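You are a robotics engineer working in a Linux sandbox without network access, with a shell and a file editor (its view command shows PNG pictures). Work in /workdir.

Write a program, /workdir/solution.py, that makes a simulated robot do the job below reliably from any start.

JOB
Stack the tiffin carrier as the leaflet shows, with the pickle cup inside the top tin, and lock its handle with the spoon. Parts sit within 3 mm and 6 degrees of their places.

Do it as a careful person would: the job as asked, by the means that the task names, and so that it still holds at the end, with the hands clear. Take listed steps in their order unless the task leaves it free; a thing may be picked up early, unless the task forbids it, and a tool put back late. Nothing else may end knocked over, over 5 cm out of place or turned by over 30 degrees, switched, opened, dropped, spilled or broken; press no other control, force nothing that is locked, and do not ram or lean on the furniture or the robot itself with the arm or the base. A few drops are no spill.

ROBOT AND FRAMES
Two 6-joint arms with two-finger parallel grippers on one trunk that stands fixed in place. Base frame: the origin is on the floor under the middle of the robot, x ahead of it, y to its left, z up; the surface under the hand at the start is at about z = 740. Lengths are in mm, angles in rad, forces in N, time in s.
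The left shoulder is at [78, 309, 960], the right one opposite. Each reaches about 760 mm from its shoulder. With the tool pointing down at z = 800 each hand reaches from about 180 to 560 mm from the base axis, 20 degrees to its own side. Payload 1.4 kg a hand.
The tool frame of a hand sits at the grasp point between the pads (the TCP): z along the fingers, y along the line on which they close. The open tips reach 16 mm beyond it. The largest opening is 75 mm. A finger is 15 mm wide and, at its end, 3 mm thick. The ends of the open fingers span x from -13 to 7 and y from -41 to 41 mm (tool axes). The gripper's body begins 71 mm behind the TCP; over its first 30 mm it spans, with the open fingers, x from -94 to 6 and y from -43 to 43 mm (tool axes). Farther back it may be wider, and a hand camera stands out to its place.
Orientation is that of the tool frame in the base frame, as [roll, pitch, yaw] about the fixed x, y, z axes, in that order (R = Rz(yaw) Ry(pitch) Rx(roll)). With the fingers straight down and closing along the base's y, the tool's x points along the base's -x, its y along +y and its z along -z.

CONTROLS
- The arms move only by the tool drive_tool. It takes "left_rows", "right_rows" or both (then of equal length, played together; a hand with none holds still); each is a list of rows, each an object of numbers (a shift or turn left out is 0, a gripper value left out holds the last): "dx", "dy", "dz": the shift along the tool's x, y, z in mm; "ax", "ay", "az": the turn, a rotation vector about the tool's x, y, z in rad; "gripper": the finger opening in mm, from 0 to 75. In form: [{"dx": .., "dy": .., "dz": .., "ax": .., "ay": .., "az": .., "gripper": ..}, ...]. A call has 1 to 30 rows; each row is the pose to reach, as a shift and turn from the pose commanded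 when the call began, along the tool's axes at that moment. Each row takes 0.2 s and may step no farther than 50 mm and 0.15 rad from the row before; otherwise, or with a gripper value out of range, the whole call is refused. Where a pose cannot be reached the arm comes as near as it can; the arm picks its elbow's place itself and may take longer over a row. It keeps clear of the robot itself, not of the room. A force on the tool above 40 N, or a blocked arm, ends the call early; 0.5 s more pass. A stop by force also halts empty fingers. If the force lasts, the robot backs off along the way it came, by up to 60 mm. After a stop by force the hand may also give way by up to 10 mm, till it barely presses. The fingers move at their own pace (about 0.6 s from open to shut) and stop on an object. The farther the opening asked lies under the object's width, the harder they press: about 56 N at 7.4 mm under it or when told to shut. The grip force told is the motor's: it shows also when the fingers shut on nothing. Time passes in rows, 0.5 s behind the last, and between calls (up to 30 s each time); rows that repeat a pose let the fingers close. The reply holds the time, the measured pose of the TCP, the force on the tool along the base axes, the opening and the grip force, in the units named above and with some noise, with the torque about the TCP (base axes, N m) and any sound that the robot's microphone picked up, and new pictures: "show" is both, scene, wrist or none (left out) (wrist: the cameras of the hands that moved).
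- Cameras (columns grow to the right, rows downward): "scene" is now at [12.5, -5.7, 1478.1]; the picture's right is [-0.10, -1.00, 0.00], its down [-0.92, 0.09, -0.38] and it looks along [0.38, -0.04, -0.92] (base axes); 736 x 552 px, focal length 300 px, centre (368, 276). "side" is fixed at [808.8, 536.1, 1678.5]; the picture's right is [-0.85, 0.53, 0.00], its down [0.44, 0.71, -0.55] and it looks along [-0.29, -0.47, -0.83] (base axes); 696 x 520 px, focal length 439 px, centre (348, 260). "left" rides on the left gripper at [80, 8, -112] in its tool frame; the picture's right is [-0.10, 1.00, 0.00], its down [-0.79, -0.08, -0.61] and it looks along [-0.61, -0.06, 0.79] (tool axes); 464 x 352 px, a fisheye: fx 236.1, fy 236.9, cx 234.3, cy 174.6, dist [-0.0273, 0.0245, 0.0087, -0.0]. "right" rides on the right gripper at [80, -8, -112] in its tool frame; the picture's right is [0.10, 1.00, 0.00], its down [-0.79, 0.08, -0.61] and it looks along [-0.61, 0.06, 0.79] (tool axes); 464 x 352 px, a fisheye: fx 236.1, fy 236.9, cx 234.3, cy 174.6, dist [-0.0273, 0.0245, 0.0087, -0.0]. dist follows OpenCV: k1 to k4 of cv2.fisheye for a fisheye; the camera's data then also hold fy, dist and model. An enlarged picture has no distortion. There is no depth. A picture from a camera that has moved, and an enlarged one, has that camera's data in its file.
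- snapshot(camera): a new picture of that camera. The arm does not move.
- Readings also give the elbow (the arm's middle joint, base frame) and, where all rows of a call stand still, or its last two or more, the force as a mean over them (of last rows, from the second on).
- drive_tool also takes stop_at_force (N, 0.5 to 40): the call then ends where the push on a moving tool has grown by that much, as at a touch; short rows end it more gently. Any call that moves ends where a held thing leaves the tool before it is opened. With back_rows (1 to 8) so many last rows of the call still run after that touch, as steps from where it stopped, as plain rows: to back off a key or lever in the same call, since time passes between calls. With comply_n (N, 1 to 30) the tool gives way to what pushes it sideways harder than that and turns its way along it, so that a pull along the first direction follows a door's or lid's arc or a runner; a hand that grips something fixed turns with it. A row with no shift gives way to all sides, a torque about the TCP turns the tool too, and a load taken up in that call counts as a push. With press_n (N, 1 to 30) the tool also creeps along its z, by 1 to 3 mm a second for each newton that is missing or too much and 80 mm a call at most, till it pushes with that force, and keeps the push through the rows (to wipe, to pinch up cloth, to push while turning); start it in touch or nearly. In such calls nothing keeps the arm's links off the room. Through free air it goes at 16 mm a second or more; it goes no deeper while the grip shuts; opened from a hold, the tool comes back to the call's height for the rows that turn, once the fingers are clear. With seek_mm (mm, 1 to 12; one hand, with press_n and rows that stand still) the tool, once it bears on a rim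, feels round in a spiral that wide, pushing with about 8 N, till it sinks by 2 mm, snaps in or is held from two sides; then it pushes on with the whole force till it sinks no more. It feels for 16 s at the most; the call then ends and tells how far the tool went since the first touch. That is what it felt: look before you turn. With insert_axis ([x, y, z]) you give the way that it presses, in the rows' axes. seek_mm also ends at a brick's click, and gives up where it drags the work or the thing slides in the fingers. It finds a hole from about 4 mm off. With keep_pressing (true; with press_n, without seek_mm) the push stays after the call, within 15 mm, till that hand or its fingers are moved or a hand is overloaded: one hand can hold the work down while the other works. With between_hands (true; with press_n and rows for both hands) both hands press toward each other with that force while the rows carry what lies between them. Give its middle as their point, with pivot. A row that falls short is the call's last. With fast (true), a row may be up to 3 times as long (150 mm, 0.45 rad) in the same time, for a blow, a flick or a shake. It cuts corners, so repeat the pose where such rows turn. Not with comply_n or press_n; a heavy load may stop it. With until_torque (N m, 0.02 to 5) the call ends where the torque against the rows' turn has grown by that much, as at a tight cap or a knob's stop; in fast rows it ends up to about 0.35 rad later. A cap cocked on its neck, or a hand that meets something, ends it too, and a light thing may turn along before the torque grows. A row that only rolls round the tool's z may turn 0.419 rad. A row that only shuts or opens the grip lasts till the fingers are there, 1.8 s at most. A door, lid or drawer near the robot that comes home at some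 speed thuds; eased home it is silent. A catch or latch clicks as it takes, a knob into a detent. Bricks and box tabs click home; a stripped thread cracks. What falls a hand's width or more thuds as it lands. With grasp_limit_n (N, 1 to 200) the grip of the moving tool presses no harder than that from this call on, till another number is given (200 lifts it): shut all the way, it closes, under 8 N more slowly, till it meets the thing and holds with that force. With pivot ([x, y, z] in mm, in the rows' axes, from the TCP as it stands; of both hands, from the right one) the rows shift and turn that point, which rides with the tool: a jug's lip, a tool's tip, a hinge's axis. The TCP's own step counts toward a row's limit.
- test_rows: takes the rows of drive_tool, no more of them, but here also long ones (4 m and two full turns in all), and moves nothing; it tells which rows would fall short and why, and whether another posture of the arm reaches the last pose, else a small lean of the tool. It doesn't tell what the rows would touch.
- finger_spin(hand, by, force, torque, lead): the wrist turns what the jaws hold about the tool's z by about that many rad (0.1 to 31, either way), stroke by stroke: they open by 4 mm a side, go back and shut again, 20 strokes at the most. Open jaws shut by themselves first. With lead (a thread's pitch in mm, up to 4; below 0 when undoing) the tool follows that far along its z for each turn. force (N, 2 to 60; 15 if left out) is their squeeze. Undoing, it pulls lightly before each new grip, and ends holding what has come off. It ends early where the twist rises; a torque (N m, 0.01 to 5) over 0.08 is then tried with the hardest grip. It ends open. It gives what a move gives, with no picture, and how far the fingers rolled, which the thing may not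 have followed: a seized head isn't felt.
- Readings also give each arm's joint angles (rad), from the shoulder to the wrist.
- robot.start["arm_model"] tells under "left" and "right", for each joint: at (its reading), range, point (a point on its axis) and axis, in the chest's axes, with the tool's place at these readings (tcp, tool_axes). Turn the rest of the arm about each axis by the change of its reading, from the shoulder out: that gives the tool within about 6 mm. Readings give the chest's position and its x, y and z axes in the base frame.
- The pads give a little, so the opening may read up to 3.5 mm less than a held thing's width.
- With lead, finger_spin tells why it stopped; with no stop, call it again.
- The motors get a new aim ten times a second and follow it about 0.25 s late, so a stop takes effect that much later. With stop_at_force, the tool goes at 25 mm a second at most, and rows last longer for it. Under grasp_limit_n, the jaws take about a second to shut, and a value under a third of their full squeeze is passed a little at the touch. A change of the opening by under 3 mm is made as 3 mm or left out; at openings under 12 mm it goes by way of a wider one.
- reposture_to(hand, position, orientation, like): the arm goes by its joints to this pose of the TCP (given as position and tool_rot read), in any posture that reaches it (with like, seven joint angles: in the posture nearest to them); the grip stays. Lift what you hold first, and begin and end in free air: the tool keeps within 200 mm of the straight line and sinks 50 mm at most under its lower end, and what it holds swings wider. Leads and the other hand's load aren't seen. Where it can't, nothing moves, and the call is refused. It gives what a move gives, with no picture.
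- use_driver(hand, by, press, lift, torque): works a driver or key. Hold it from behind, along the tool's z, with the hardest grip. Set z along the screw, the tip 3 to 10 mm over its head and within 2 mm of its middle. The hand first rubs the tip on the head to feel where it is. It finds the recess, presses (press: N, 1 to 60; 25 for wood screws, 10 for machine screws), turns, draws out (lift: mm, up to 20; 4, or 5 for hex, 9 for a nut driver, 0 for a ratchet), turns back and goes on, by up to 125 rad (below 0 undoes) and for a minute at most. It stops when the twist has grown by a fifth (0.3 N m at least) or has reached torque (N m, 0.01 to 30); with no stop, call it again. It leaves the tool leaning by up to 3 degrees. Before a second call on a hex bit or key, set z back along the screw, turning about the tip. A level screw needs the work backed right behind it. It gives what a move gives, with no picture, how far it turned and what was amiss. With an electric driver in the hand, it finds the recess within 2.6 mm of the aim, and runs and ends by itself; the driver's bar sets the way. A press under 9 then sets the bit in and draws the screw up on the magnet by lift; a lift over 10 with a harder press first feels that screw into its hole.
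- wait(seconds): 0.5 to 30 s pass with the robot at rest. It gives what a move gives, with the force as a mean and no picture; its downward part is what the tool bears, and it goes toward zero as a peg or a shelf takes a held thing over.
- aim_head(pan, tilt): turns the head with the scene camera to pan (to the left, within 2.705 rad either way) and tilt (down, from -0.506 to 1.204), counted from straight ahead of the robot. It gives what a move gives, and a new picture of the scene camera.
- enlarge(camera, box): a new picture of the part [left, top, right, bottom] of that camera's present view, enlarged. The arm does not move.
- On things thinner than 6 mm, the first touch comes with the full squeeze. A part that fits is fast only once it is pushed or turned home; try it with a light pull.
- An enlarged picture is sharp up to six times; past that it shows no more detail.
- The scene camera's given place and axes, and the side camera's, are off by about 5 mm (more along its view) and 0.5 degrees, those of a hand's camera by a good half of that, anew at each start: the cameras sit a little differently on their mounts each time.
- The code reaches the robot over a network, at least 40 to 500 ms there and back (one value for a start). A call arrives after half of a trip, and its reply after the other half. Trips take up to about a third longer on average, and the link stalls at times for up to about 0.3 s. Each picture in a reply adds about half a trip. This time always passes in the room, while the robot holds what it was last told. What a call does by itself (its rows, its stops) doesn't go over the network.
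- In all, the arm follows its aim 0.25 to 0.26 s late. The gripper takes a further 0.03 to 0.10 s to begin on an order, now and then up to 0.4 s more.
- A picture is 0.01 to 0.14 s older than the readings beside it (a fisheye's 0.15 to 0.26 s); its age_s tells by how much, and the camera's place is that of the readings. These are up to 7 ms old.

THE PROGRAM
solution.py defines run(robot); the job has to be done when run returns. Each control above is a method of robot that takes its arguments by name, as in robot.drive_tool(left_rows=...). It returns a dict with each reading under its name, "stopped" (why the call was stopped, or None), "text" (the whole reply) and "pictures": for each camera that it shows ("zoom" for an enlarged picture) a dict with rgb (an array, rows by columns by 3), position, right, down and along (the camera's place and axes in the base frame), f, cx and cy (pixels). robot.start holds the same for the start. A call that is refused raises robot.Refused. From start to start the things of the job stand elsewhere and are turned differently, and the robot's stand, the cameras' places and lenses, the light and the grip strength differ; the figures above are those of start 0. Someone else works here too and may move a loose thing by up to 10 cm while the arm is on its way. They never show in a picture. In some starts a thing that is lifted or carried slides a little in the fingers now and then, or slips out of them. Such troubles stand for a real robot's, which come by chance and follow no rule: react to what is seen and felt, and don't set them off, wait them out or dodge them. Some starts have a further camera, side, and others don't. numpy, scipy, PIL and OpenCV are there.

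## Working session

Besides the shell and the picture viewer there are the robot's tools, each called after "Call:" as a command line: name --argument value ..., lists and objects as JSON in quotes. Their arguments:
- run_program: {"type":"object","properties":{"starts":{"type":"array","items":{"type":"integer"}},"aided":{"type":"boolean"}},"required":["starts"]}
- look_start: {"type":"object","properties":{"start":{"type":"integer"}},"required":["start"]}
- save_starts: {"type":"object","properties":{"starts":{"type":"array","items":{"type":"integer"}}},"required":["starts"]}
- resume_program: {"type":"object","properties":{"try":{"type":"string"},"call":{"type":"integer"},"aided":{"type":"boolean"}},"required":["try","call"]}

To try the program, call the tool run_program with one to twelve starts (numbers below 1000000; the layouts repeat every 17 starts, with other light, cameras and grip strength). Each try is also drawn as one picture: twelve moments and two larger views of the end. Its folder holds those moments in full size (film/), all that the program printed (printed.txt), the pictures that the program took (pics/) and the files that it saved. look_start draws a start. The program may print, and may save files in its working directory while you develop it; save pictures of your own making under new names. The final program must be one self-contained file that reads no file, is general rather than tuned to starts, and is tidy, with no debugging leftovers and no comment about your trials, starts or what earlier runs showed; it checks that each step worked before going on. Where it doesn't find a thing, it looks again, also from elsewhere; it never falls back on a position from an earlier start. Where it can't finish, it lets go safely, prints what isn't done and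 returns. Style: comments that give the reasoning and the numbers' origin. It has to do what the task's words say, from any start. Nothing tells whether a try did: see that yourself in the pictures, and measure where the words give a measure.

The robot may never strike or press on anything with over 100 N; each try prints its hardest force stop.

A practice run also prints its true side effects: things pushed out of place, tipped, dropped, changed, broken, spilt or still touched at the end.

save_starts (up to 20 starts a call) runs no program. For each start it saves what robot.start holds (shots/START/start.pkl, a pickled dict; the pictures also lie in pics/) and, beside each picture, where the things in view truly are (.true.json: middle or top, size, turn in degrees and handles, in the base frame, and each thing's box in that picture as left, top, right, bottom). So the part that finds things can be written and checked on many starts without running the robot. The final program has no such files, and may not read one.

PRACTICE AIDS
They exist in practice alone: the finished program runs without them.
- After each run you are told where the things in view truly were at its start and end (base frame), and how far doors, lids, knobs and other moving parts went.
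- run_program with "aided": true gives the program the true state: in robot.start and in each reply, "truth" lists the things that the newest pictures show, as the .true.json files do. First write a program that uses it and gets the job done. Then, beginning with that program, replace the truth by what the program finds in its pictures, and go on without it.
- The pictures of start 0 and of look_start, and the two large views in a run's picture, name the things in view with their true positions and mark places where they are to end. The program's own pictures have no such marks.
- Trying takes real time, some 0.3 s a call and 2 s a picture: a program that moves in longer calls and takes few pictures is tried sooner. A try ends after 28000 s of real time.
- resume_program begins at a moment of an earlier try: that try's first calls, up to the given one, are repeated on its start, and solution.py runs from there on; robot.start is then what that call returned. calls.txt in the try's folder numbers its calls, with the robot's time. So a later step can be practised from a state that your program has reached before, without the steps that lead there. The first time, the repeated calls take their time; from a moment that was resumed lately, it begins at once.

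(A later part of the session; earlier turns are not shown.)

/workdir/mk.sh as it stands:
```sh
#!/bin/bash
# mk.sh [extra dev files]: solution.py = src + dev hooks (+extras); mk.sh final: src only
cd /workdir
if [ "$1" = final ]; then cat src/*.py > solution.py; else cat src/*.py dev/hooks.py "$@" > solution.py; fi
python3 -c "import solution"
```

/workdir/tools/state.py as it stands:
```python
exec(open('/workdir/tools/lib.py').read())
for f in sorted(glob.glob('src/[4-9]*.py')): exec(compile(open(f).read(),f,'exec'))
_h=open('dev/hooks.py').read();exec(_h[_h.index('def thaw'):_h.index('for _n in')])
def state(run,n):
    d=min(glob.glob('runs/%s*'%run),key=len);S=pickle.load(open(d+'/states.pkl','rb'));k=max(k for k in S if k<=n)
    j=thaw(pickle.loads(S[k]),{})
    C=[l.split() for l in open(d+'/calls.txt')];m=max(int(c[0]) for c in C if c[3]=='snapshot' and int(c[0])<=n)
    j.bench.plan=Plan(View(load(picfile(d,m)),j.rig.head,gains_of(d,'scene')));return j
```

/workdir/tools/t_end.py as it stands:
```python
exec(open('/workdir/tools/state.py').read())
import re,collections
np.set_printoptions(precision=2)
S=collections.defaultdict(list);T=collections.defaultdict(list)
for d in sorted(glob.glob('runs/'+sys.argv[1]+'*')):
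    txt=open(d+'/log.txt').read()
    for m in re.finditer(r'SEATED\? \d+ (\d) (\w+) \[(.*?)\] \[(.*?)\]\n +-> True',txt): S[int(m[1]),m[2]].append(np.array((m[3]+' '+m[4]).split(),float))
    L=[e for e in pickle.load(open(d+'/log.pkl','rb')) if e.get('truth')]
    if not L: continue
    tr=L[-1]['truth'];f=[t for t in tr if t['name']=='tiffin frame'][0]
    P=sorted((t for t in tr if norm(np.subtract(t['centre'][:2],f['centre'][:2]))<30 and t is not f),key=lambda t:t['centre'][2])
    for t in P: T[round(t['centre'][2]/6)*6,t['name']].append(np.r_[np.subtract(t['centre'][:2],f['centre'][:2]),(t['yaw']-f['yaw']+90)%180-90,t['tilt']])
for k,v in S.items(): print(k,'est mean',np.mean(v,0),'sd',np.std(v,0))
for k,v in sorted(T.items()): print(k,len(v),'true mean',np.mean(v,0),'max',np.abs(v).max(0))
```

```bash
cd /workdir; cat src/40_arm.py
```

```text
# ------------------------------------------------------------------- robot


class Setback(Exception):
    """A step didn't go as planned; the job looks again and tries anew."""


class Load:
    """A part in a hand: its kind, its grasp, its pose in tool axes, and how to get rid of it."""

    def __init__(self, kind, grasp, origin, reading):
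        self.kind, self.grasp = kind, grasp
        self.in_hand = inv(grasp.tool)
        self.origin = origin  # where it was taken; None once it had better stay where it is
        self.origin_reading = reading


class Arm:
    """One arm: turns poses into rows, and lands where it should in spite of joint friction.

    A pose has three forms: the aim that is commanded, the reading of the motors, and where
    the tool truly is by the last picture.
    """

    # Friction makes each joint trail its aim by about this dead band, and move in small
    # jumps. Aims that swing through the band and die away centre the joints, to about 0.5 mm
    # at the tool. The elbow swings against the shoulder, so the tool itself barely stirs.
    DEAD_BAND = np.array([3.5, 9, 7, 4, 4, 4]) / 1000
    SWINGS = np.outer([2.6, -2.2, 1.85, -1.55, 1.3, -1.1, 0.9, -0.75, 0],
                      DEAD_BAND * [1, 1, -1, 1, 1, 1])
    STIFFNESS = np.array([80, 80, 80, 10, 10, 10]) * 1000.0  # N mm per rad, from force and give

    def __init__(self, rig, hand):
        self.rig, self.hand, self.load = rig, hand, None
        self.aim, self.aim_is_sure = self.reading, True
        self.sag = np.zeros(6)  # aim less reading, by joint, with the friction centred
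        self.shift, self.skew = np.zeros(3), np.zeros(3)  # true pose less reading
        self.mount = inv(self.reading) @ camera_place(rig.lenses[hand])
        self.way_out = None  # the reading to back out to, while the tool can't simply be lifted

    @property
    def reading(self):
        reply = self.rig.reply
        return pose(reply[self.hand + "_position"],
                    Rotation.from_euler("xyz", reply[self.hand + "_tool_rot"]).as_matrix())

    @property
    def tool(self):
        return pose(self.reading[:3, 3] + self.shift, rot(self.skew) @ self.reading[:3, :3])

    @property
    def opening(self):
        return self.rig.reply[self.hand + "_opening"]

    @property
    def holds(self):
        return bool(self.load) and self.opening > self.load.grasp.width / 2

    @property
    def force(self):
        return np.array(self.rig.reply[self.hand + "_wrist_force"])

    def seen_at(self, tool):
        """Takes this as the true pose, if the readings can be that far off; tells if so."""
        shift, skew = offset(self.reading, tool)
        credible = norm(shift[:2]) < 45 and abs(shift[2]) < 33 and norm(skew) < 14 * DEG
        if credible:
            self.shift, self.skew = shift, skew
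        return credible

    def reading_for(self, tool, share=1.0):
        return pose(tool[:3, 3] - share * self.shift, rot(-share * self.skew) @ tool[:3, :3])

    def bodies(self, fingers_only=False):
        bodies = [apply(self.tool, body) for body in gripper_bodies(self.opening, fingers_only)]
        return bodies if fingers_only else bodies + link_bodies(self.hand, self.reading)

    def rows_for(self, aims):
        return [dict(zip(("dx", "dy", "dz", "ax", "ay", "az"),
                         np.r_[step[:3, 3], rotvec(step[:3, :3])].tolist()))
                for step in inv(self.aim) @ aims]

    def play(self, aims, opening=None, **options):
        """Runs through aims, a row each; returns why it ended early, or None."""
        for first in range(0, len(aims), 30):
            batch = np.array(aims[first:first + 30])
            rows = self.rows_for(batch)
            if opening is not None:
                rows[0]["gripper"] = float(opening)
            reply = self.rig.robot.drive_tool(**{self.hand + "_rows": rows}, **options)
            start, self.aim, self.rig.reply = self.aim, batch[-1], reply
            if reply["stopped"] or "out of reach" in reply["text"]:
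                self.aim, self.aim_is_sure = self.reading, False
                # A stop resets the aim; where the robot shuns itself, it stays where it got to.
                short = re.search(r"row (\d+): the arm would meet.*?short by ([\d.]+)", reply["text"])
                if short and not reply["stopped"]:
                    before, row = [start, *batch][int(short[1]) - 1:][:2]
                    length = max(norm(offset(before, row)[0]), float(short[2]), 0.1)
                    self.aim = between(row, before, float(short[2]) / length)
                return reply["stopped"] or "out of reach"
        return None

    def aims_at(self, joints):
        return off_plate(tools_at(self.hand, np.clip(joints + self.sag, JOINT_LOW, JOINT_HIGH)),
                         self.opening)

    def follow(self, readings, stride, **options):
        """Moves so that the readings follow a chain; returns why it ended early, or None."""
        joints = joints_for(self.hand, np.array([self.reading, *readings]))
        # Each joint is led by its dead band, or the tool would swerve as they set off in turn.
        rates = np.diff(joints, axis=0) * len(readings)
        aims = self.aims_at(joints[1:] + 0.9 * self.DEAD_BAND * np.clip(rates / 0.004, -1, 1))
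        rows = paced(np.array([self.aim, *aims]), stride)
        return self.play(rows + rows[-1:], **options)  # the last row lets it arrive

    def insist(self, stopped):
        if stopped:
            raise Setback(f"the {self.hand} arm was stopped: {stopped}")

    def glide(self, tool, stride=10, slack=np.inf, loose=Z):
        """A straight move of the true tool, then settling till it reads within slack."""
        goal = self.reading_for(tool)
        if apart(self.reading, goal) > 3 or slack == np.inf:
            self.insist(self.follow(straight(self.reading, goal), stride))
        joints = joints_for(self.hand, goal)
        for _ in range(3):
            if apart(self.reading, goal, loose) < slack:
                break
            self.insist(self.play(self.aims_at(joints + self.SWINGS)))
            # The limit keeps the aim from creeping on and on where the tool bears on something.
            self.sag = np.clip(self.sag + 0.5 * (joints - joints_for(self.hand, self.reading)),
                               -0.022, 0.022)

    def press_down(self, force):
        """Bears down with this force, and lets up again.

        Each joint's aim is set ahead by as much as the force bends it, so nothing pushes sideways.
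        """
        joints = joints_for(self.hand, self.reading)
        heights = tools_at(self.hand, joints + 1e-4 * np.eye(7, 6))[:, 2, 3]
        give = (heights[6] - heights[:6]) / 1e-4 / self.STIFFNESS
        eased, asked = self.aim, 0.0

        def ramp(to):
            levels = np.linspace(asked, to, int(abs(to - asked) / 2.5) + 2)[1:]
            return tools_at(self.hand,
                            joints_for(self.hand, eased) + np.outer([*levels, to, to, to], give))

        for _ in range(4):
            missing = force - self.force[2]
            if missing < 1.5 or asked > 1.3 * force or self.play(ramp(asked + 0.8 * missing)):
                break
            asked += 0.8 * missing
        self.insist(self.play(paced(np.array([self.aim, eased]), 6) + [eased] * 2))

    def back_out(self):
        way_out, self.way_out = self.way_out, None
        if way_out is not None:
            self.insist(self.follow(straight(self.reading, way_out), 10))

    def rise_to(self, height):
        """Goes straight up. After a stop the aim is uncertain, so it is set anew in free air."""
        self.glide(shifted(self.tool, Z * max(height - self.tool[2, 3], 0)))
        if not self.aim_is_sure:
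            aim, reply = self.aims_at(joints_for(self.hand, self.reading))[0], self.rig.reply
            self.rig.reply = self.rig.robot.reposture_to(
                hand=self.hand, position=aim[:3, 3].tolist(),
                orientation=Rotation.from_matrix(aim[:3, :3]).as_euler("xyz").tolist(),
                like=reply[self.hand + "_joint angles"])
            self.aim, self.aim_is_sure = aim, True

    def travel(self, tool, solids, opening=None):
        """A long move round the obstacles. The error seen at its start fades on the way."""
        if opening and abs(opening - self.opening) > 3:
            self.grip(opening)  # the robot keeps clear of itself by the opening it sets out with
        width, load = self.opening, self.load
        balls = laden_balls(width, load.kind, load.in_hand) if load else gripper_balls(width)
        chain = route(self.hand, self.tool, tool, balls, solids)
        if chain is None:
            raise Setback(f"no free way for the {self.hand} arm")
        along = effort(chain)
        shares = np.clip(1 - along / max(along[-1], 400), 0, 1)
        readings = [self.reading_for(*pair) for pair in zip(chain, shares)]
        self.shift, self.skew = self.shift * shares[-1], self.skew * shares[-1]
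        self.sag *= 0.5  # much of it belongs to the posture that is left behind
        self.insist(self.follow(readings, 25 if load else 40))

    def grip(self, opening, **options):
        self.play([self.aim] * 3, opening, **options)

    def measure_mount(self):
        """Finds where the hand's camera sits, by the open fingertips; tells if it did."""
        view = self.rig.enlarged(self.hand, apply(self.tool, corners((0, 0, -10), (5, 55, 26))), 6)
        fit = locate("fingers", self.tool, view, 14, spreads(10, 10, 0.2, 0.2), turn=0)
        if fit.share > 0.6:
            self.mount = inv(fit.place) @ view.place
        return fit.share > 0.9


class Rig:
    """The robot: its arms, its last readings, and enlarged views from its cameras."""

    def __init__(self, robot):
        self.robot, self.reply = robot, robot.start
        self.lenses = {name: robot.snapshot(camera=name)["pictures"][name]
                       for name in ("scene", *ARM_FOOT)}
        self.gains = {name: white_balance(lens) for name, lens in self.lenses.items()}
        self.arms = {hand: Arm(self, hand) for hand in ARM_FOOT}
        self.head = camera_place(self.lenses["scene"])

    def overview(self):
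        reply = self.robot.snapshot(camera="scene")
        return View(reply["pictures"]["scene"], self.head, self.gains["scene"])

    def camera(self, name):
        return self.head if name == "scene" else self.arms[name].tool @ self.arms[name].mount

    def enlarged(self, name, points, margin):
        """A view that holds the points with margin mm round them."""
        lens = self.lenses[name]
        local = apply(inv(self.camera(name)), points)
        local = (local[:, None] + margin * np.array([X, -X, Y, -Y])).reshape(-1, 3)
        if name == "scene":
            offsets = local[:, :2] / local[:, 2:]
        else:  # the fisheye's radius grows with the angle, to within a percent
            offsets = unit(local[:, :2]) * np.arctan2(norm(local[:, :2]), local[:, 2])[:, None]
        pixels = offsets * lens["f"] + [lens["cx"], lens["cy"]]
        size = np.array(lens["rgb"].shape[1::-1])
        # Undone, the fisheye's outermost columns would swamp the rest of the picture.
        border = np.array([0 if name == "scene" else 30, 0])
        low = np.clip(pixels.min(axis=0), border, size - border - 40)
        high = np.clip(pixels.max(axis=0), low + 40, size - border)
        reply = self.robot.enlarge(camera=name, box=np.r_[low, high].tolist())
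        return View(reply["pictures"]["zoom"], self.camera(name), self.gains[name])
```

```bash
cd /workdir; ./mk.sh; python3 -c "import ast;ast.parse(open('solution.py').read())"; cp -r src bak/src_run046; cat dev/hooks.py; cat exp/e30.py
```

```text
# DEV HOOKS
import pickle, time, traceback, sys, builtins, base64
np.set_printoptions(precision=1, suppress=True, linewidth=200)
LOG = []; STATES = {}; _logf = []
def log(*a):
    if not _logf: _logf.append(open('log.txt', 'w'))
    builtins.print(*a, file=_logf[0], flush=True)
def print(*a, **k):
    log(Proxy.n, *a); builtins.print(Proxy.n, *[str(x)[:110] for x in a])
class Proxy:
    n = 0; t = 0.0; last = None; F = np.zeros(3); truth = {}
    def __init__(s, r): s.r = r; s.start = r.start; s.Refused = r.Refused
    def __getattr__(s, k):
        f = getattr(s.r, k)
        def g(**a):
            out = f(**a); Proxy.n += 1; Proxy.last = out
            if out.get('time'): Proxy.t = out['time']
            if k == 'reposture_to': log('   reposture', Proxy.n, np.array(a['position']), out[a['hand'] + '_position'], out['stopped'])
            if k == 'drive_tool':
                h = 'left' if 'left_rows' in a else 'right'
                Proxy.F = np.array(out[h + '_wrist_force'])
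                odd = [l for l in out['text'].split('\n') if 'out of reach' in l or not l.startswith(('left', 'right', 'chest', 'head', 'time', 'stops so far'))]
                if out['stopped'] or odd: log('   !!', Proxy.n, out['stopped'], odd)
                if norm(Proxy.F) > 12: log('   force', Proxy.n, Proxy.F, out[h + '_position'])
            return out
        return g
NAMES = {'tiffin frame': 'frame', 'tiffin tin': 'tin', 'tin lid': 'lid', 'pickle cup': 'cup', 'carrying handle': 'handle', 'locking spoon': 'spoon'}
def true_of(kind, place):
    kind = kind.split()[0]
    T = [t for t in (Proxy.last or {}).get('truth') or [] if NAMES.get(t['name']) == kind]
    if not T: return ''
    t = min(T, key=lambda t: norm(np.array(t['centre']) - place[:3, 3] - Z * HEIGHT[kind] / 2))
    return 'T %d %d %.0f y%d t%d' % (*t['centre'][:2], t['centre'][2] - t['size'][2] / 2 * (kind != 'spoon'), t['yaw'], t['tilt'])
def note(who, kind, guess, view, fit, a=(), k={}):
    LOG.append(dict(n=getattr(view, 'n', Proxy.n), who=who, kind=kind, guess=guess, cam=view.place, a=a, k=k, fit=fit.place, share=fit.share, truth=(Proxy.last or {}).get('truth')))
    d, r = offset(guess, fit.place)
    log(' %3d %-10s %-6s %.2f/%.2f %s t%.1f y%.0f d%s r%s F%s %s' % (Proxy.n, who, kind, fit.share, fit.seen, fit.place[:3, 3], tilt_of(fit.place) / DEG, yaw_of(fit.place) / DEG, d, r / DEG, np.rint(Proxy.F).astype(int), true_of(kind, fit.place)))
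_locate = locate
def locate(kind, guess, view, span, spread=FREE, turn=8 * DEG, riders=(), bodies=()):
    fit = _locate(kind, guess, view, span, spread, turn, riders, bodies)
    note(sys._getframe(1).f_code.co_name, kind, guess, view, fit, (span, spread, turn), dict(riders=riders, bodies=bodies))
    return fit
_triangulate = triangulate
def triangulate(place, sights, span, spread):
    fit = _triangulate(place, sights, span, spread)
    note('stereo', 'spoon', place, sights[1][1], fit, (span, spread), dict(bodies=sights[1][2]))
    if JOB:
        P = inv(JOB[0].bench.spoon_seat()) @ fit.place
        log('       tip', apply(P, -100 * X[None])[0], 'bowl', apply(P, BOWL * X[None])[0], 'rot', rotvec(P[:3, :3]) / DEG, 'shown %.0f' % shank_shown(fit.place[None], *sights[1][1:])[0])
    return fit
JOB = []
def after(cls, name, f):
    o = getattr(cls, name)
    def g(*a, **k):
        r = o(*a, **k); f(r, *a, **k); return r
    setattr(cls, name, g)
def before(cls, name, f):
    o = getattr(cls, name)
    def g(*a, **k):
        f(*a, **k); return o(*a, **k)
    setattr(cls, name, g)
SUMMARY = []
before(Job, "achieve", lambda s, *a: JOB.insert(0, s))
def _take(s, m, *a, **k):
    SUMMARY.append('%s@%d' % (m.part.kind[:3], Proxy.n))
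    log('TAKE', Proxy.n, 't=%.0f' % Proxy.t, m.part.kind, m.hand, m.part.place[:3, 3], '->', m.goal[:3, 3], 'lean %.0f cost %.1f' % (m.grasp.family[1] / DEG, m.cost), np.array(m.grasp.family[0]))
before(Job, 'close_on', _take)
after(Rig, 'enlarged', lambda r, *a, **k: setattr(r, 'n', Proxy.n))
after(Arm, 'grip', lambda r, s, o, **k: log('   grip', Proxy.n, o, '->', s.opening, 'shift', s.shift, 'skew', s.skew / DEG, 'sag', s.sag * 1000, 'F', Proxy.F))
after(Arm, 'seen_at', lambda r, s, t: LOG.append(dict(n=Proxy.n, who='seen', hand=s.hand, reading=s.reading, tool=t, load=s.load and s.load.kind)))
after(Job, 'sight_load', lambda r, s, arm: log('     in hand off', *[v * k for v, k in zip(offset(inv(arm.load.grasp.tool), arm.load.in_hand), (1, 1 / DEG))]))
before(Bench, 'accept', lambda s, p: log('SEATED?', Proxy.n, len(s.layers), p.kind, *[v * k for v, k in zip(offset(s.seat(), p.place), (1, 1 / DEG))]))
after(Bench, 'accept', lambda r, s, p: (SUMMARY.append('ok' if r else 'NO'), log('   ->', r)))
def freeze(o, memo):
    if isinstance(o, (Plan, Proxy)): return None
    if isinstance(o, dict): return {k: (('shape', v.shape) if k == 'rgb' else freeze(v, memo)) for k, v in o.items() if k not in ('pictures', 'truth')}
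    if isinstance(o, list): return [freeze(v, memo) for v in o]
    if type(o).__name__ in globals() and hasattr(o, '__dict__'):
        if id(o) not in memo:
            memo[id(o)] = d = {'__c': type(o).__name__}; d.update(freeze(o.__dict__, memo))
        return memo[id(o)]
    return o
def thaw(o, memo):
    if isinstance(o, list): return [thaw(v, memo) for v in o]
    if not isinstance(o, dict): return o
    if '__c' not in o: return {k: (np.zeros(v[1], np.uint8) if k == 'rgb' else thaw(v, memo)) for k, v in o.items()}
    if id(o) not in memo:
        c = globals()[o['__c']]; memo[id(o)] = x = c.__new__(c); x.__dict__.update({k: thaw(v, memo) for k, v in o.items() if k != '__c'})
    return memo[id(o)]
for _n in ('add_layer', 'lock'):
    if hasattr(Job, _n): before(Job, _n, lambda s, *a: STATES.__setitem__(Proxy.n, pickle.dumps(freeze(s, {}))))
def revive(robot, blob, n):
    job = thaw(pickle.loads(base64.b64decode(blob)), {}); job.rig.robot = robot; Proxy.n = n
    if not hasattr(job.rig, 'gains'): job.rig.gains = dict(scene=1, left=1, right=1)
    job.bench.plan = Plan(job.rig.overview()); return job
_run = run
def run(robot):
    try: _run(Proxy(robot))
    except Exception: builtins.print(traceback.format_exc()[-700:]); log(traceback.format_exc())
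    pickle.dump(LOG, open('log.pkl', 'wb')); pickle.dump(STATES, open('states.pkl', 'wb'))
    builtins.print(' '.join(SUMMARY), 'cpu %.0f' % time.process_time())

# practice: drop a lid, the cup and the spoon once each, to exercise the recovery
_play = Arm.play
DROPS = []
def _dropping(s, aims, opening=None, **o):
    if not DROPS:
        g = np.random.default_rng(int(abs(sum(s.rig.lenses['scene']['position'])) * 100))
        DROPS.append(dict(cup=int(g.integers(4, 13)), lid=int(g.integers(4, 16)), spoon=int(g.integers(4, 20))))
        log('DROPS', DROPS)
    L = s.load
    if L and opening is None and L.kind in DROPS[0] and L.origin is not None:
        n = DROPS[0][L.kind] - getattr(L, 'rows', 0)
        L.rows = getattr(L, 'rows', 0) + len(aims)
        if n <= len(aims):
            del DROPS[0][L.kind]
            _play(s, aims[:max(n, 1)]); at = (s.tool @ L.in_hand)[:3, 3]
            _play(s, [s.aim] * 4, L.grasp.opening); _play(s, [s.aim] * 4, 0)
            log('DROPPED', Proxy.n, L.kind, at)
            return 'practice drop of %s from %.0f' % (L.kind, at[2] - TABLE)
    return _play(s, aims, opening, **o)
Arm.play = _dropping
```

Call:
run_program --starts '[121,122,123,124,125,126,127,128,129,130,131,132]' --aided true

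```text
start 121: the program ran to its end; ended at 1161 s after 602 calls; force stops 0; side effects: none; picture: runs/046_start121/film.png
truly, at the start (base frame, mm): tiffin frame middle [471.0, 187.0, 829.0], turned 94.0 degrees; tiffin tin middle [488.0, 340.0, 764.0], turned -166.0 degrees; tin lid middle [285.0, 404.0, 750.0], turned -176.0 degrees; tiffin tin middle [490.0, -44.0, 764.0], turned 91.0 degrees; tin lid middle [317.0, -123.0, 750.0], turned 77.0 degrees; tiffin tin middle [351.0, 601.0, 764.0], turned -117.0 degrees; tin lid middle [477.0, -307.0, 750.0], turned -63.0 degrees; pickle cup middle [479.0, 509.0, 752.0], turned -89.0 degrees; carrying handle middle [334.0, 115.0, 763.0], turned -89.0 degrees; locking spoon middle [261.0, 136.0, 761.0], turned -90.0 degrees; spoon rest middle [262.0, 141.0, 752.0], turned -90.0 degrees; leaflet middle [780.0, 362.0, 873.0], turned -90.0 degrees
truly, at the end (base frame, mm): tiffin frame middle [371.0, 10.0, 829.0], turned 88.0 degrees; tiffin tin middle [371.0, 9.0, 815.0], turned 89.0 degrees; tin lid middle [372.0, 9.0, 878.0], turned 173.0 degrees; tiffin tin middle [372.0, 10.0, 862.0], turned 88.0 degrees; tin lid middle [372.0, 8.0, 785.0], turned 136.0 degrees; tiffin tin middle [372.0, 9.0, 769.0], turned 89.0 degrees; tin lid middle [371.0, 10.0, 832.0], turned 26.0 degrees; pickle cup middle [371.0, 11.0, 854.0], turned 168.0 degrees; carrying handle middle [372.0, 11.0, 911.0], turned -91.0 degrees; locking spoon middle [370.0, -10.0, 896.0], turned -92.0 degrees; spoon rest middle [261.0, 141.0, 752.0], turned -89.0 degrees
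tin@25 han@54 fra@81 tin@113 ok lid@150 ok tin@186 ok lid@221 NO lid@254 ok tin@277 ok cup@313 ok lid@349 ok han@388 ok spo@441 spo@499 spo@539 spo@570 cpu 90

start 122: the program ran to its end; ended at 1117 s after 642 calls; force stops 0; side effects: none; picture: runs/046_start122/film.png
truly, at the start (base frame, mm): tiffin frame middle [517.0, 80.0, 829.0], turned 7.0 degrees; tiffin tin middle [523.0, 293.0, 764.0], turned -115.0 degrees; tin lid middle [345.0, 227.0, 750.0], turned 165.0 degrees; tiffin tin middle [655.0, -92.0, 764.0], turned 170.0 degrees; tin lid middle [423.0, -92.0, 750.0], turned 45.0 degrees; tiffin tin middle [466.0, 494.0, 764.0], turned 69.0 degrees; tin lid middle [422.0, -283.0, 750.0], turned 75.0 degrees; pickle cup middle [293.0, 452.0, 752.0], turned -162.0 degrees; carrying handle middle [335.0, 70.0, 763.0], turned -90.0 degrees; locking spoon middle [244.0, 38.0, 761.0], turned -95.0 degrees
truly, at the end (base frame, mm): tiffin frame middle [369.0, -3.0, 829.0], turned -92.0 degrees; tiffin tin middle [370.0, -3.0, 815.0], turned 88.0 degrees; tin lid middle [369.0, -4.0, 878.0], turned -169.0 degrees; tiffin tin middle [369.0, -4.0, 862.0], turned -93.0 degrees; tin lid middle [369.0, -3.0, 832.0], turned -76.0 degrees; tiffin tin middle [370.0, -4.0, 769.0], turned -92.0 degrees; tin lid middle [370.0, -3.0, 785.0], turned 23.0 degrees; pickle cup middle [368.0, -6.0, 854.0], turned 31.0 degrees; carrying handle middle [369.0, -2.0, 912.0], turned -92.0 degrees; locking spoon middle [368.0, -22.0, 896.0], turned -93.0 degrees
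113 Trying again: the frame isn't seen in the hand
han@27 lid@62 fra@93 fra@128 tin@165 ok lid@214 ok tin@250 ok lid@292 ok tin@331 ok cup@361 ok lid@409 ok han@446 ok spo@494 spo@544 spo@606 cpu 90

start 123: the program ran to its end; ended at 1340 s after 750 calls; force stops 0; side effects: none; picture: runs/046_start123/film.png
truly, at the start (base frame, mm): tiffin frame middle [403.0, -30.0, 829.0], turned -91.0 degrees; tiffin tin middle [526.0, 140.0, 764.0], turned -22.0 degrees; tin lid middle [299.0, 211.0, 750.0], turned 63.0 degrees; tiffin tin middle [465.0, -195.0, 764.0], turned 39.0 degrees; tin lid middle [240.0, -286.0, 750.0], turned -7.0 degrees; tiffin tin middle [422.0, 417.0, 764.0], turned -93.0 degrees; tin lid middle [437.0, -481.0, 750.0], turned 137.0 degrees; pickle cup middle [516.0, 279.0, 752.0], turned -77.0 degrees; carrying handle middle [274.0, -59.0, 763.0], turned -86.0 degrees; locking spoon middle [198.0, -99.0, 761.0], turned -88.0 degrees; spoon rest middle [198.0, -94.0, 752.0], turned -88.0 degrees
truly, at the end (base frame, mm): tiffin frame middle [351.0, -1.0, 829.0], turned -90.0 degrees; tiffin tin middle [352.0, -1.0, 815.0], turned -90.0 degrees; tin lid middle [352.0, -1.0, 832.0], turned 63.0 degrees; tiffin tin middle [351.0, -2.0, 862.0], turned 90.0 degrees; tin lid middle [352.0, -2.0, 878.0], turned -38.0 degrees; tiffin tin middle [353.0, -2.0, 769.0], turned 90.0 degrees; tin lid middle [353.0, -2.0, 785.0], turned 178.0 degrees; pickle cup middle [351.0, -1.0, 854.0], turned -148.0 degrees; carrying handle middle [352.0, 0.0, 911.0], turned 91.0 degrees; locking spoon middle [351.0, -20.0, 896.0], turned -89.0 degrees; spoon rest middle [197.0, -94.0, 752.0], turned -88.0 degrees
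32 Trying again: the handle isn't where it was
750 The handle is locked, but the spoon's bowl isn't level.
han@27 han@40 fra@63 tin@91 ok lid@133 ok tin@170 ok lid@206 ok tin@244 ok cup@281 ok lid@316 ok han@353 ok spo@398 spo@478 spo@544 spo@575 spo@605 spo@635 spo@678 spo@702 spo@726 cpu 120

start 124: the program ran to its end; ended at 1453 s after 826 calls; force stops 0; side effects: none; picture: runs/046_start124/film.png
truly, at the start (base frame, mm): tiffin frame middle [522.0, 108.0, 829.0], turned -101.0 degrees; tiffin tin middle [587.0, 333.0, 764.0], turned 153.0 degrees; tin lid middle [420.0, 285.0, 750.0], turned -90.0 degrees; tiffin tin middle [684.0, -93.0, 764.0], turned 90.0 degrees; tin lid middle [485.0, -57.0, 750.0], turned -151.0 degrees; tiffin tin middle [566.0, 505.0, 764.0], turned -86.0 degrees; tin lid middle [401.0, -255.0, 750.0], turned 44.0 degrees; pickle cup middle [317.0, 375.0, 752.0], turned 167.0 degrees; carrying handle middle [392.0, 121.0, 763.0], turned 81.0 degrees; locking spoon middle [292.0, 59.0, 761.0], turned -93.0 degrees; spoon rest middle [293.0, 64.0, 752.0], turned -93.0 degrees
truly, at the end (base frame, mm): tiffin frame middle [410.0, 0.0, 829.0], turned -93.0 degrees; tiffin tin middle [411.0, -1.0, 815.0], turned 88.0 degrees; tin lid middle [410.0, -2.0, 785.0], turned -33.0 degrees; tiffin tin middle [411.0, 0.0, 862.0], turned 88.0 degrees; tin lid middle [411.0, 0.0, 878.0], turned -172.0 degrees; tiffin tin middle [410.0, -1.0, 769.0], turned 87.0 degrees; tin lid middle [410.0, -1.0, 832.0], turned 102.0 degrees; pickle cup middle [411.0, 0.0, 854.0], turned 5.0 degrees; carrying handle middle [411.0, 1.0, 911.0], turned -93.0 degrees; locking spoon middle [409.0, -20.0, 896.0], turned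 -93.0 degrees
282 Trying again: the lid isn't seen in the hand
710 Trying again: the spoon doesn't line up with its place
lid@25 han@53 fra@83 tin@117 ok lid@165 ok tin@208 ok lid@252 lid@296 ok tin@330 tin@353 ok cup@391 NO cup@425 ok lid@483 ok han@528 han@560 ok spo@602 spo@658 spo@716 spo@753 spo@799 cpu 133

start 125: the program ran to its end; ended at 1040 s after 596 calls; force stops 0; side effects: none; picture: runs/046_start125/film.png
truly, at the start (base frame, mm): tiffin frame middle [423.0, -32.0, 829.0], turned 78.0 degrees; tiffin tin middle [474.0, 192.0, 764.0], turned -100.0 degrees; tin lid middle [333.0, 181.0, 750.0], turned -94.0 degrees; tiffin tin middle [544.0, -266.0, 764.0], turned 83.0 degrees; tin lid middle [401.0, -226.0, 750.0], turned -80.0 degrees; tiffin tin middle [432.0, 379.0, 764.0], turned -48.0 degrees; tin lid middle [348.0, -405.0, 750.0], turned -61.0 degrees; pickle cup middle [570.0, -124.0, 752.0], turned 121.0 degrees; carrying handle middle [295.0, -47.0, 763.0], turned -98.0 degrees; locking spoon middle [196.0, 1.0, 761.0], turned -105.0 degrees; spoon rest middle [198.0, 6.0, 752.0], turned -105.0 degrees
truly, at the end (base frame, mm): tiffin frame middle [371.0, -38.0, 829.0], turned 84.0 degrees; tiffin tin middle [372.0, -37.0, 862.0], turned -96.0 degrees; tin lid middle [372.0, -37.0, 878.0], turned -110.0 degrees; tiffin tin middle [371.0, -38.0, 769.0], turned -96.0 degrees; tin lid middle [371.0, -38.0, 785.0], turned -107.0 degrees; tiffin tin middle [372.0, -37.0, 815.0], turned -96.0 degrees; tin lid middle [373.0, -37.0, 832.0], turned -17.0 degrees; pickle cup middle [373.0, -38.0, 854.0], turned 167.0 degrees; carrying handle middle [372.0, -37.0, 911.0], turned 84.0 degrees; locking spoon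 middle [369.0, -56.0, 896.0], turned -97.0 degrees
han@30 fra@63 tin@93 ok lid@134 ok tin@170 ok lid@208 ok tin@246 tin@271 ok cup@307 ok lid@343 ok han@385 ok spo@428 spo@486 spo@539 spo@566 cpu 123

start 126: the program ran to its end; ended at 1020 s after 604 calls; force stops 1, the hardest at 40 N; side effects: none; picture: runs/046_start126/film.png
truly, at the start (base frame, mm): tiffin frame middle [567.0, 101.0, 829.0], turned -84.0 degrees; tiffin tin middle [529.0, 279.0, 764.0], turned -52.0 degrees; tin lid middle [334.0, 223.0, 750.0], turned -98.0 degrees; tiffin tin middle [556.0, -68.0, 764.0], turned 23.0 degrees; tin lid middle [313.0, -231.0, 750.0], turned -114.0 degrees; tiffin tin middle [514.0, 496.0, 764.0], turned 77.0 degrees; tin lid middle [554.0, -297.0, 750.0], turned 24.0 degrees; pickle cup middle [311.0, 400.0, 752.0], turned 30.0 degrees; carrying handle middle [413.0, 97.0, 763.0], turned -178.0 degrees; locking spoon middle [293.0, 0.0, 761.0], turned -80.0 degrees; spoon rest middle [293.0, 5.0, 752.0], turned -80.0 degrees
truly, at the end (base frame, mm): tiffin frame middle [415.0, -5.0, 829.0], turned -92.0 degrees; tiffin tin middle [416.0, -5.0, 862.0], turned -92.0 degrees; tin lid middle [417.0, -5.0, 832.0], turned -20.0 degrees; tiffin tin middle [416.0, -4.0, 769.0], turned 88.0 degrees; tin lid middle [417.0, -4.0, 785.0], turned 164.0 degrees; tiffin tin middle [416.0, -4.0, 815.0], turned -92.0 degrees; tin lid middle [416.0, -6.0, 878.0], turned 72.0 degrees; pickle cup middle [416.0, -5.0, 854.0], turned 10.0 degrees; carrying handle middle [416.0, -4.0, 911.0], turned -92.0 degrees; locking spoon middle [414.0, -25.0, 896.0], turned -93.0 degrees
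han@28 fra@60 tin@96 ok lid@136 ok tin@182 ok lid@221 ok tin@260 ok cup@302 ok lid@345 ok han@380 ok spo@429 spo@490 spo@563 cpu 100

start 127: the program ran to its end; ended at 1231 s after 600 calls; force stops 0; side effects: none; picture: runs/046_start127/film.png
truly, at the start (base frame, mm): tiffin frame middle [434.0, 162.0, 829.0], turned 177.0 degrees; tiffin tin middle [532.0, 370.0, 764.0], turned -74.0 degrees; tin lid middle [354.0, 348.0, 750.0], turned 49.0 degrees; tiffin tin middle [540.0, -25.0, 764.0], turned 90.0 degrees; tin lid middle [305.0, 3.0, 750.0], turned -83.0 degrees; tiffin tin middle [513.0, 593.0, 764.0], turned 115.0 degrees; tin lid middle [466.0, -208.0, 750.0], turned 125.0 degrees; pickle cup middle [342.0, 532.0, 752.0], turned -148.0 degrees; carrying handle middle [285.0, 165.0, 763.0], turned -116.0 degrees; locking spoon middle [181.0, 210.0, 761.0], turned -90.0 degrees; spoon rest middle [181.0, 215.0, 752.0], turned -90.0 degrees
truly, at the end (base frame, mm): tiffin frame middle [360.0, -4.0, 829.0], turned -93.0 degrees; tiffin tin middle [361.0, -3.0, 815.0], turned 87.0 degrees; tin lid middle [361.0, -4.0, 878.0], turned 46.0 degrees; tiffin tin middle [361.0, -4.0, 862.0], turned 87.0 degrees; tin lid middle [361.0, -3.0, 832.0], turned 34.0 degrees; tiffin tin middle [361.0, -3.0, 769.0], turned -93.0 degrees; tin lid middle [361.0, -3.0, 785.0], turned 122.0 degrees; pickle cup middle [360.0, -2.0, 854.0], turned 154.0 degrees; carrying handle middle [361.0, -3.0, 911.0], turned -94.0 degrees; locking spoon middle [358.0, -23.0, 896.0], turned -94.0 degrees; spoon rest middle [180.0, 211.0, 752.0], turned -92.0 degrees
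lid@52 fra@80 tin@112 ok lid@165 ok tin@207 ok lid@251 ok tin@290 ok cup@332 ok lid@381 ok han@421 ok spo@488 spo@554 cpu 152

start 128: the program ran to its end; ended at 989 s after 559 calls; force stops 0; side effects: none; picture: runs/046_start128/film.png
truly, at the start (base frame, mm): tiffin frame middle [399.0, 119.0, 829.0], turned -96.0 degrees; tiffin tin middle [462.0, 293.0, 764.0], turned -53.0 degrees; tin lid middle [234.0, 314.0, 750.0], turned 11.0 degrees; tiffin tin middle [645.0, 57.0, 764.0], turned -18.0 degrees; tin lid middle [341.0, -62.0, 750.0], turned -128.0 degrees; tiffin tin middle [416.0, 520.0, 764.0], turned -148.0 degrees; tin lid middle [633.0, -159.0, 750.0], turned 180.0 degrees; pickle cup middle [253.0, 439.0, 752.0], turned 28.0 degrees; carrying handle middle [281.0, 127.0, 763.0], turned -90.0 degrees; locking spoon middle [209.0, 99.0, 761.0], turned -94.0 degrees; spoon rest middle [210.0, 104.0, 752.0], turned -94.0 degrees
truly, at the end (base frame, mm): tiffin frame middle [370.0, -14.0, 829.0], turned -85.0 degrees; tiffin tin middle [371.0, -14.0, 815.0], turned -85.0 degrees; tin lid middle [370.0, -15.0, 832.0], turned -164.0 degrees; tiffin tin middle [371.0, -14.0, 862.0], turned -85.0 degrees; tin lid middle [372.0, -14.0, 785.0], turned -83.0 degrees; tiffin tin middle [371.0, -14.0, 769.0], turned 95.0 degrees; tin lid middle [371.0, -14.0, 878.0], turned -145.0 degrees; pickle cup middle [369.0, -13.0, 854.0], turned -7.0 degrees; carrying handle middle [370.0, -13.0, 911.0], turned -84.0 degrees; locking spoon middle [371.0, -33.0, 896.0], turned -85.0 degrees; spoon rest middle [209.0, 104.0, 752.0], turned -94.0 degrees
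lid@24 fra@51 tin@82 ok lid@124 ok tin@163 ok lid@195 ok tin@233 ok cup@282 ok lid@326 ok han@375 ok spo@420 spo@480 cpu 78

start 129: the program ran to its end; ended at 1160 s after 663 calls; force stops 0; side effects: none; picture: runs/046_start129/film.png
truly, at the start (base frame, mm): tiffin frame middle [404.0, 7.0, 829.0], turned -95.0 degrees; tiffin tin middle [520.0, 186.0, 764.0], turned -118.0 degrees; tin lid middle [312.0, 173.0, 750.0], turned -92.0 degrees; tiffin tin middle [586.0, -75.0, 764.0], turned 104.0 degrees; tin lid middle [340.0, -147.0, 750.0], turned -79.0 degrees; tiffin tin middle [366.0, 466.0, 764.0], turned -42.0 degrees; tin lid middle [364.0, -316.0, 750.0], turned 48.0 degrees; pickle cup middle [316.0, 278.0, 752.0], turned -176.0 degrees; carrying handle middle [285.0, 20.0, 763.0], turned -90.0 degrees; locking spoon middle [194.0, -52.0, 761.0], turned -75.0 degrees; spoon rest middle [193.0, -47.0, 752.0], turned -75.0 degrees
truly, at the end (base frame, mm): tiffin frame middle [369.0, 2.0, 829.0], turned -91.0 degrees; tiffin tin middle [370.0, 3.0, 815.0], turned 90.0 degrees; tin lid middle [370.0, 3.0, 832.0], turned -83.0 degrees; tiffin tin middle [370.0, 3.0, 862.0], turned 89.0 degrees; tin lid middle [369.0, 3.0, 785.0], turned -160.0 degrees; tiffin tin middle [368.0, 2.0, 769.0], turned -91.0 degrees; tin lid middle [370.0, 3.0, 878.0], turned 179.0 degrees; pickle cup middle [370.0, 4.0, 854.0], turned 47.0 degrees; carrying handle middle [370.0, 4.0, 911.0], turned -91.0 degrees; locking spoon middle [368.0, -16.0, 896.0], turned -91.0 degrees
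53 Trying again: the frame isn't where it was
582 Trying again: the spoon doesn't line up with its place
han@24 fra@48 fra@61 tin@95 ok lid@129 ok tin@176 ok lid@221 ok tin@261 tin@296 ok cup@339 ok lid@371 ok han@415 ok spo@456 spo@534 spo@588 cpu 106

start 130: the program ran to its end; ended at 1381 s after 659 calls; force stops 0; side effects: none; picture: runs/046_start130/film.png
truly, at the start (base frame, mm): tiffin frame middle [523.0, 144.0, 829.0], turned -121.0 degrees; tiffin tin middle [447.0, 353.0, 764.0], turned -94.0 degrees; tin lid middle [301.0, 364.0, 750.0], turned -106.0 degrees; tiffin tin middle [549.0, -73.0, 764.0], turned 84.0 degrees; tin lid middle [377.0, -53.0, 750.0], turned -103.0 degrees; tiffin tin middle [535.0, 531.0, 764.0], turned 146.0 degrees; tin lid middle [395.0, -218.0, 750.0], turned 8.0 degrees; pickle cup middle [344.0, 506.0, 752.0], turned -25.0 degrees; carrying handle middle [353.0, 175.0, 763.0], turned -80.0 degrees; locking spoon middle [257.0, 147.0, 761.0], turned -96.0 degrees; spoon rest middle [258.0, 153.0, 752.0], turned -96.0 degrees
truly, at the end (base frame, mm): tiffin frame middle [350.0, -9.0, 829.0], turned -95.0 degrees; tiffin tin middle [351.0, -10.0, 769.0], turned -95.0 degrees; tin lid middle [352.0, -10.0, 878.0], turned -111.0 degrees; tiffin tin middle [351.0, -10.0, 815.0], turned 85.0 degrees; tin lid middle [351.0, -9.0, 832.0], turned 42.0 degrees; tiffin tin middle [351.0, -10.0, 862.0], turned 85.0 degrees; tin lid middle [352.0, -10.0, 785.0], turned -67.0 degrees; pickle cup middle [351.0, -8.0, 854.0], turned 168.0 degrees; carrying handle middle [351.0, -9.0, 911.0], turned -96.0 degrees; locking spoon middle [347.0, -29.0, 896.0], turned -96.0 degrees; spoon rest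 middle [258.0, 153.0, 752.0], turned -96.0 degrees
127 Trying again: the tin doesn't line up with its place
lid@27 fra@56 tin@89 tin@145 ok lid@189 ok tin@228 tin@273 ok lid@309 ok tin@346 ok cup@387 ok lid@416 ok han@454 ok spo@492 spo@554 spo@631 cpu 115

start 131: the program ran to its end; ended at 1329 s after 756 calls; force stops 0; side effects: none; picture: runs/046_start131/film.png
truly, at the start (base frame, mm): tiffin frame middle [429.0, 139.0, 829.0], turned -138.0 degrees; tiffin tin middle [440.0, 395.0, 764.0], turned -100.0 degrees; tin lid middle [276.0, 513.0, 750.0], turned -131.0 degrees; tiffin tin middle [621.0, 35.0, 764.0], turned -163.0 degrees; tin lid middle [283.0, -151.0, 750.0], turned -150.0 degrees; tiffin tin middle [457.0, 602.0, 764.0], turned -140.0 degrees; tin lid middle [529.0, -197.0, 750.0], turned -171.0 degrees; pickle cup middle [263.0, 370.0, 752.0], turned -13.0 degrees; carrying handle middle [281.0, 167.0, 763.0], turned -87.0 degrees; locking spoon middle [202.0, 190.0, 761.0], turned -98.0 degrees; spoon rest middle [203.0, 195.0, 752.0], turned -98.0 degrees
truly, at the end (base frame, mm): tiffin frame middle [351.0, 2.0, 829.0], turned -95.0 degrees; tiffin tin middle [352.0, 2.0, 769.0], turned 86.0 degrees; tin lid middle [351.0, 3.0, 785.0], turned 115.0 degrees; tiffin tin middle [352.0, 1.0, 862.0], turned 85.0 degrees; tin lid middle [352.0, 2.0, 878.0], turned 165.0 degrees; tiffin tin middle [352.0, 2.0, 815.0], turned 85.0 degrees; tin lid middle [352.0, 2.0, 832.0], turned -95.0 degrees; pickle cup middle [352.0, 2.0, 854.0], turned -179.0 degrees; carrying handle middle [351.0, 3.0, 911.0], turned -95.0 degrees; locking spoon middle [349.0, -16.0, 896.0], turned -95.0 degrees; spoon rest middle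 [203.0, 195.0, 752.0], turned -98.0 degrees
315 Trying again: the cup doesn't line up with its place
fra@28 tin@58 ok lid@97 ok tin@136 ok lid@174 ok tin@213 ok cup@246 NO cup@275 NO cup@329 NO cup@374 NO cup@413 NO cup@439 NO cup@485 ok lid@508 ok han@544 ok spo@588 spo@648 spo@695 spo@721 cpu 99

start 132: the program ran to its end; ended at 1463 s after 736 calls; force stops 0; side effects: none; picture: runs/046_start132/film.png
truly, at the start (base frame, mm): tiffin frame middle [461.0, 11.0, 829.0], turned -72.0 degrees; tiffin tin middle [453.0, 188.0, 764.0], turned -91.0 degrees; tin lid middle [261.0, 190.0, 750.0], turned -110.0 degrees; tiffin tin middle [451.0, -160.0, 764.0], turned -169.0 degrees; tin lid middle [271.0, -287.0, 750.0], turned -78.0 degrees; tiffin tin middle [281.0, 419.0, 764.0], turned -106.0 degrees; tin lid middle [514.0, -344.0, 750.0], turned -65.0 degrees; pickle cup middle [411.0, 324.0, 752.0], turned -102.0 degrees; carrying handle middle [312.0, -90.0, 763.0], turned 107.0 degrees; locking spoon middle [188.0, 3.0, 761.0], turned -93.0 degrees; spoon rest middle [189.0, 8.0, 752.0], turned -93.0 degrees; leaflet middle [674.0, 296.0, 873.0], turned -97.0 degrees
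truly, at the end (base frame, mm): tiffin frame middle [367.0, -8.0, 829.0], turned -94.0 degrees; tiffin tin middle [368.0, -7.0, 862.0], turned -94.0 degrees; tin lid middle [368.0, -8.0, 878.0], turned -65.0 degrees; tiffin tin middle [367.0, -7.0, 769.0], turned -94.0 degrees; tin lid middle [368.0, -8.0, 832.0], turned 88.0 degrees; tiffin tin middle [368.0, -8.0, 815.0], turned 86.0 degrees; tin lid middle [367.0, -7.0, 785.0], turned -79.0 degrees; pickle cup middle [368.0, -8.0, 854.0], turned -127.0 degrees; carrying handle middle [367.0, -6.0, 911.0], turned 86.0 degrees; locking spoon middle [364.0, -27.0, 896.0], turned -95.0 degrees
247 Trying again: the tin doesn't line up with its place
han@49 fra@85 tin@119 ok lid@170 ok tin@216 tin@269 ok lid@321 ok tin@365 ok cup@412 ok lid@473 ok han@520 ok spo@566 spo@655 spo@710 cpu 161
```

```bash
cd /workdir; grep -n '!!' runs/046_start126/log.txt | cut -c1-300; cat tools/lg.sh; python3 tools/t_end.py 046 2>&1 | tail -30 | cut -c1-200
```

```text
240:   !! 372 stopped in row 6 (right hand): the force on the tool passed its limit at 40 N (the readings are from after the stop); the commanded pose is now the measured one ['stopped in row 6 (right hand): the force on the tool passed its limit at 40 N (the readings are from after the stop); the c
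#!/bin/bash
# lg.sh RUN n0 n1 : compact log lines
python3 - "$@" <<'P'
import sys,re,glob
f=glob.glob('/workdir/runs/%s*'%sys.argv[1]);f=min(f,key=len)+'/log.txt';a,b=int(sys.argv[2]),int(sys.argv[3]);n=0
for l in open(f):
    m=re.match(r'\s*(?:TAKE|grip|SEATED\?|!!|force)?\s*(\d+) ',l)
    if m: n=int(m.group(1))
    if a<=n<=b: print(re.sub(r'\.(?=[ \]])','',re.sub(r' +',' ',l.rstrip())).replace('[ ','[').replace(' ]',']').replace('-0 ','0 ').replace('-0]','0]')[:190])
P
(0, 'tin') est mean [-0.15 -0.26 -0.63 -0.06  0.18 -0.02] sd [0.49 0.66 0.45 0.05 0.04 0.11]
(1, 'lid') est mean [ 1.07  0.12 -0.16 -0.12  0.1   0.  ] sd [0.51 0.66 0.4  0.15 0.11 0.  ]
(2, 'tin') est mean [ 0.    0.35 -0.43  0.3   0.36  0.15] sd [0.24 0.73 0.21 0.14 0.15 0.18]
(3, 'lid') est mean [ 0.91  0.17  0.05 -0.15 -0.1   0.  ] sd [0.52 0.65 0.59 0.1  0.32 0.  ]
(4, 'tin') est mean [ 0.1   0.03 -0.47  0.3   0.17  0.02] sd [0.34 0.52 0.54 0.14 0.42 0.24]
(5, 'cup') est mean [ 0.4   0.43 -0.34  0.25  0.63  0.  ] sd [0.67 0.94 0.08 0.1  0.25 0.  ]
(6, 'lid') est mean [ 0.89 -0.05  0.08 -0.11 -0.    0.  ] sd [0.51 0.78 0.29 0.1  0.12 0.  ]
(7, 'handle') est mean [-0.88 -0.12  2.38  0.03  0.39 -0.03] sd [0.4  0.44 0.41 0.12 0.06 0.29]
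(768, 'tiffin tin') 12 true mean [ 0.67 -0.17  0.17  0.  ] max [2. 1. 1. 0.]
(786, 'tin lid') 12 true mean [ 0.92 -0.08 19.75  0.  ] max [ 2.  2. 88.  0.]
(816, 'tiffin tin') 12 true mean [0.92 0.08 0.25 0.  ] max [1. 1. 1. 0.]
(834, 'tin lid') 12 true mean [ 0.83  0.08 -6.    0.  ] max [ 2.  1. 79.  0.]
(852, 'pickle cup') 12 true mean [ 0.5   0.33 -3.58  0.  ] max [ 2.  3. 84.  0.]
(864, 'tiffin tin') 12 true mean [ 0.83 -0.08  0.    0.  ] max [1. 1. 1. 0.]
(876, 'tin lid') 12 true mean [  1.    -0.25 -12.25   0.  ] max [ 2.  1. 90.  0.]
(894, 'locking spoon') 12 true mean [ -1.33 -19.08  -0.42   4.58] max [ 3. 20.  1. 15.]
(912, 'carrying handle') 12 true mean [0.67 1.08 0.08 0.  ] max [1. 2. 1. 0.]
```

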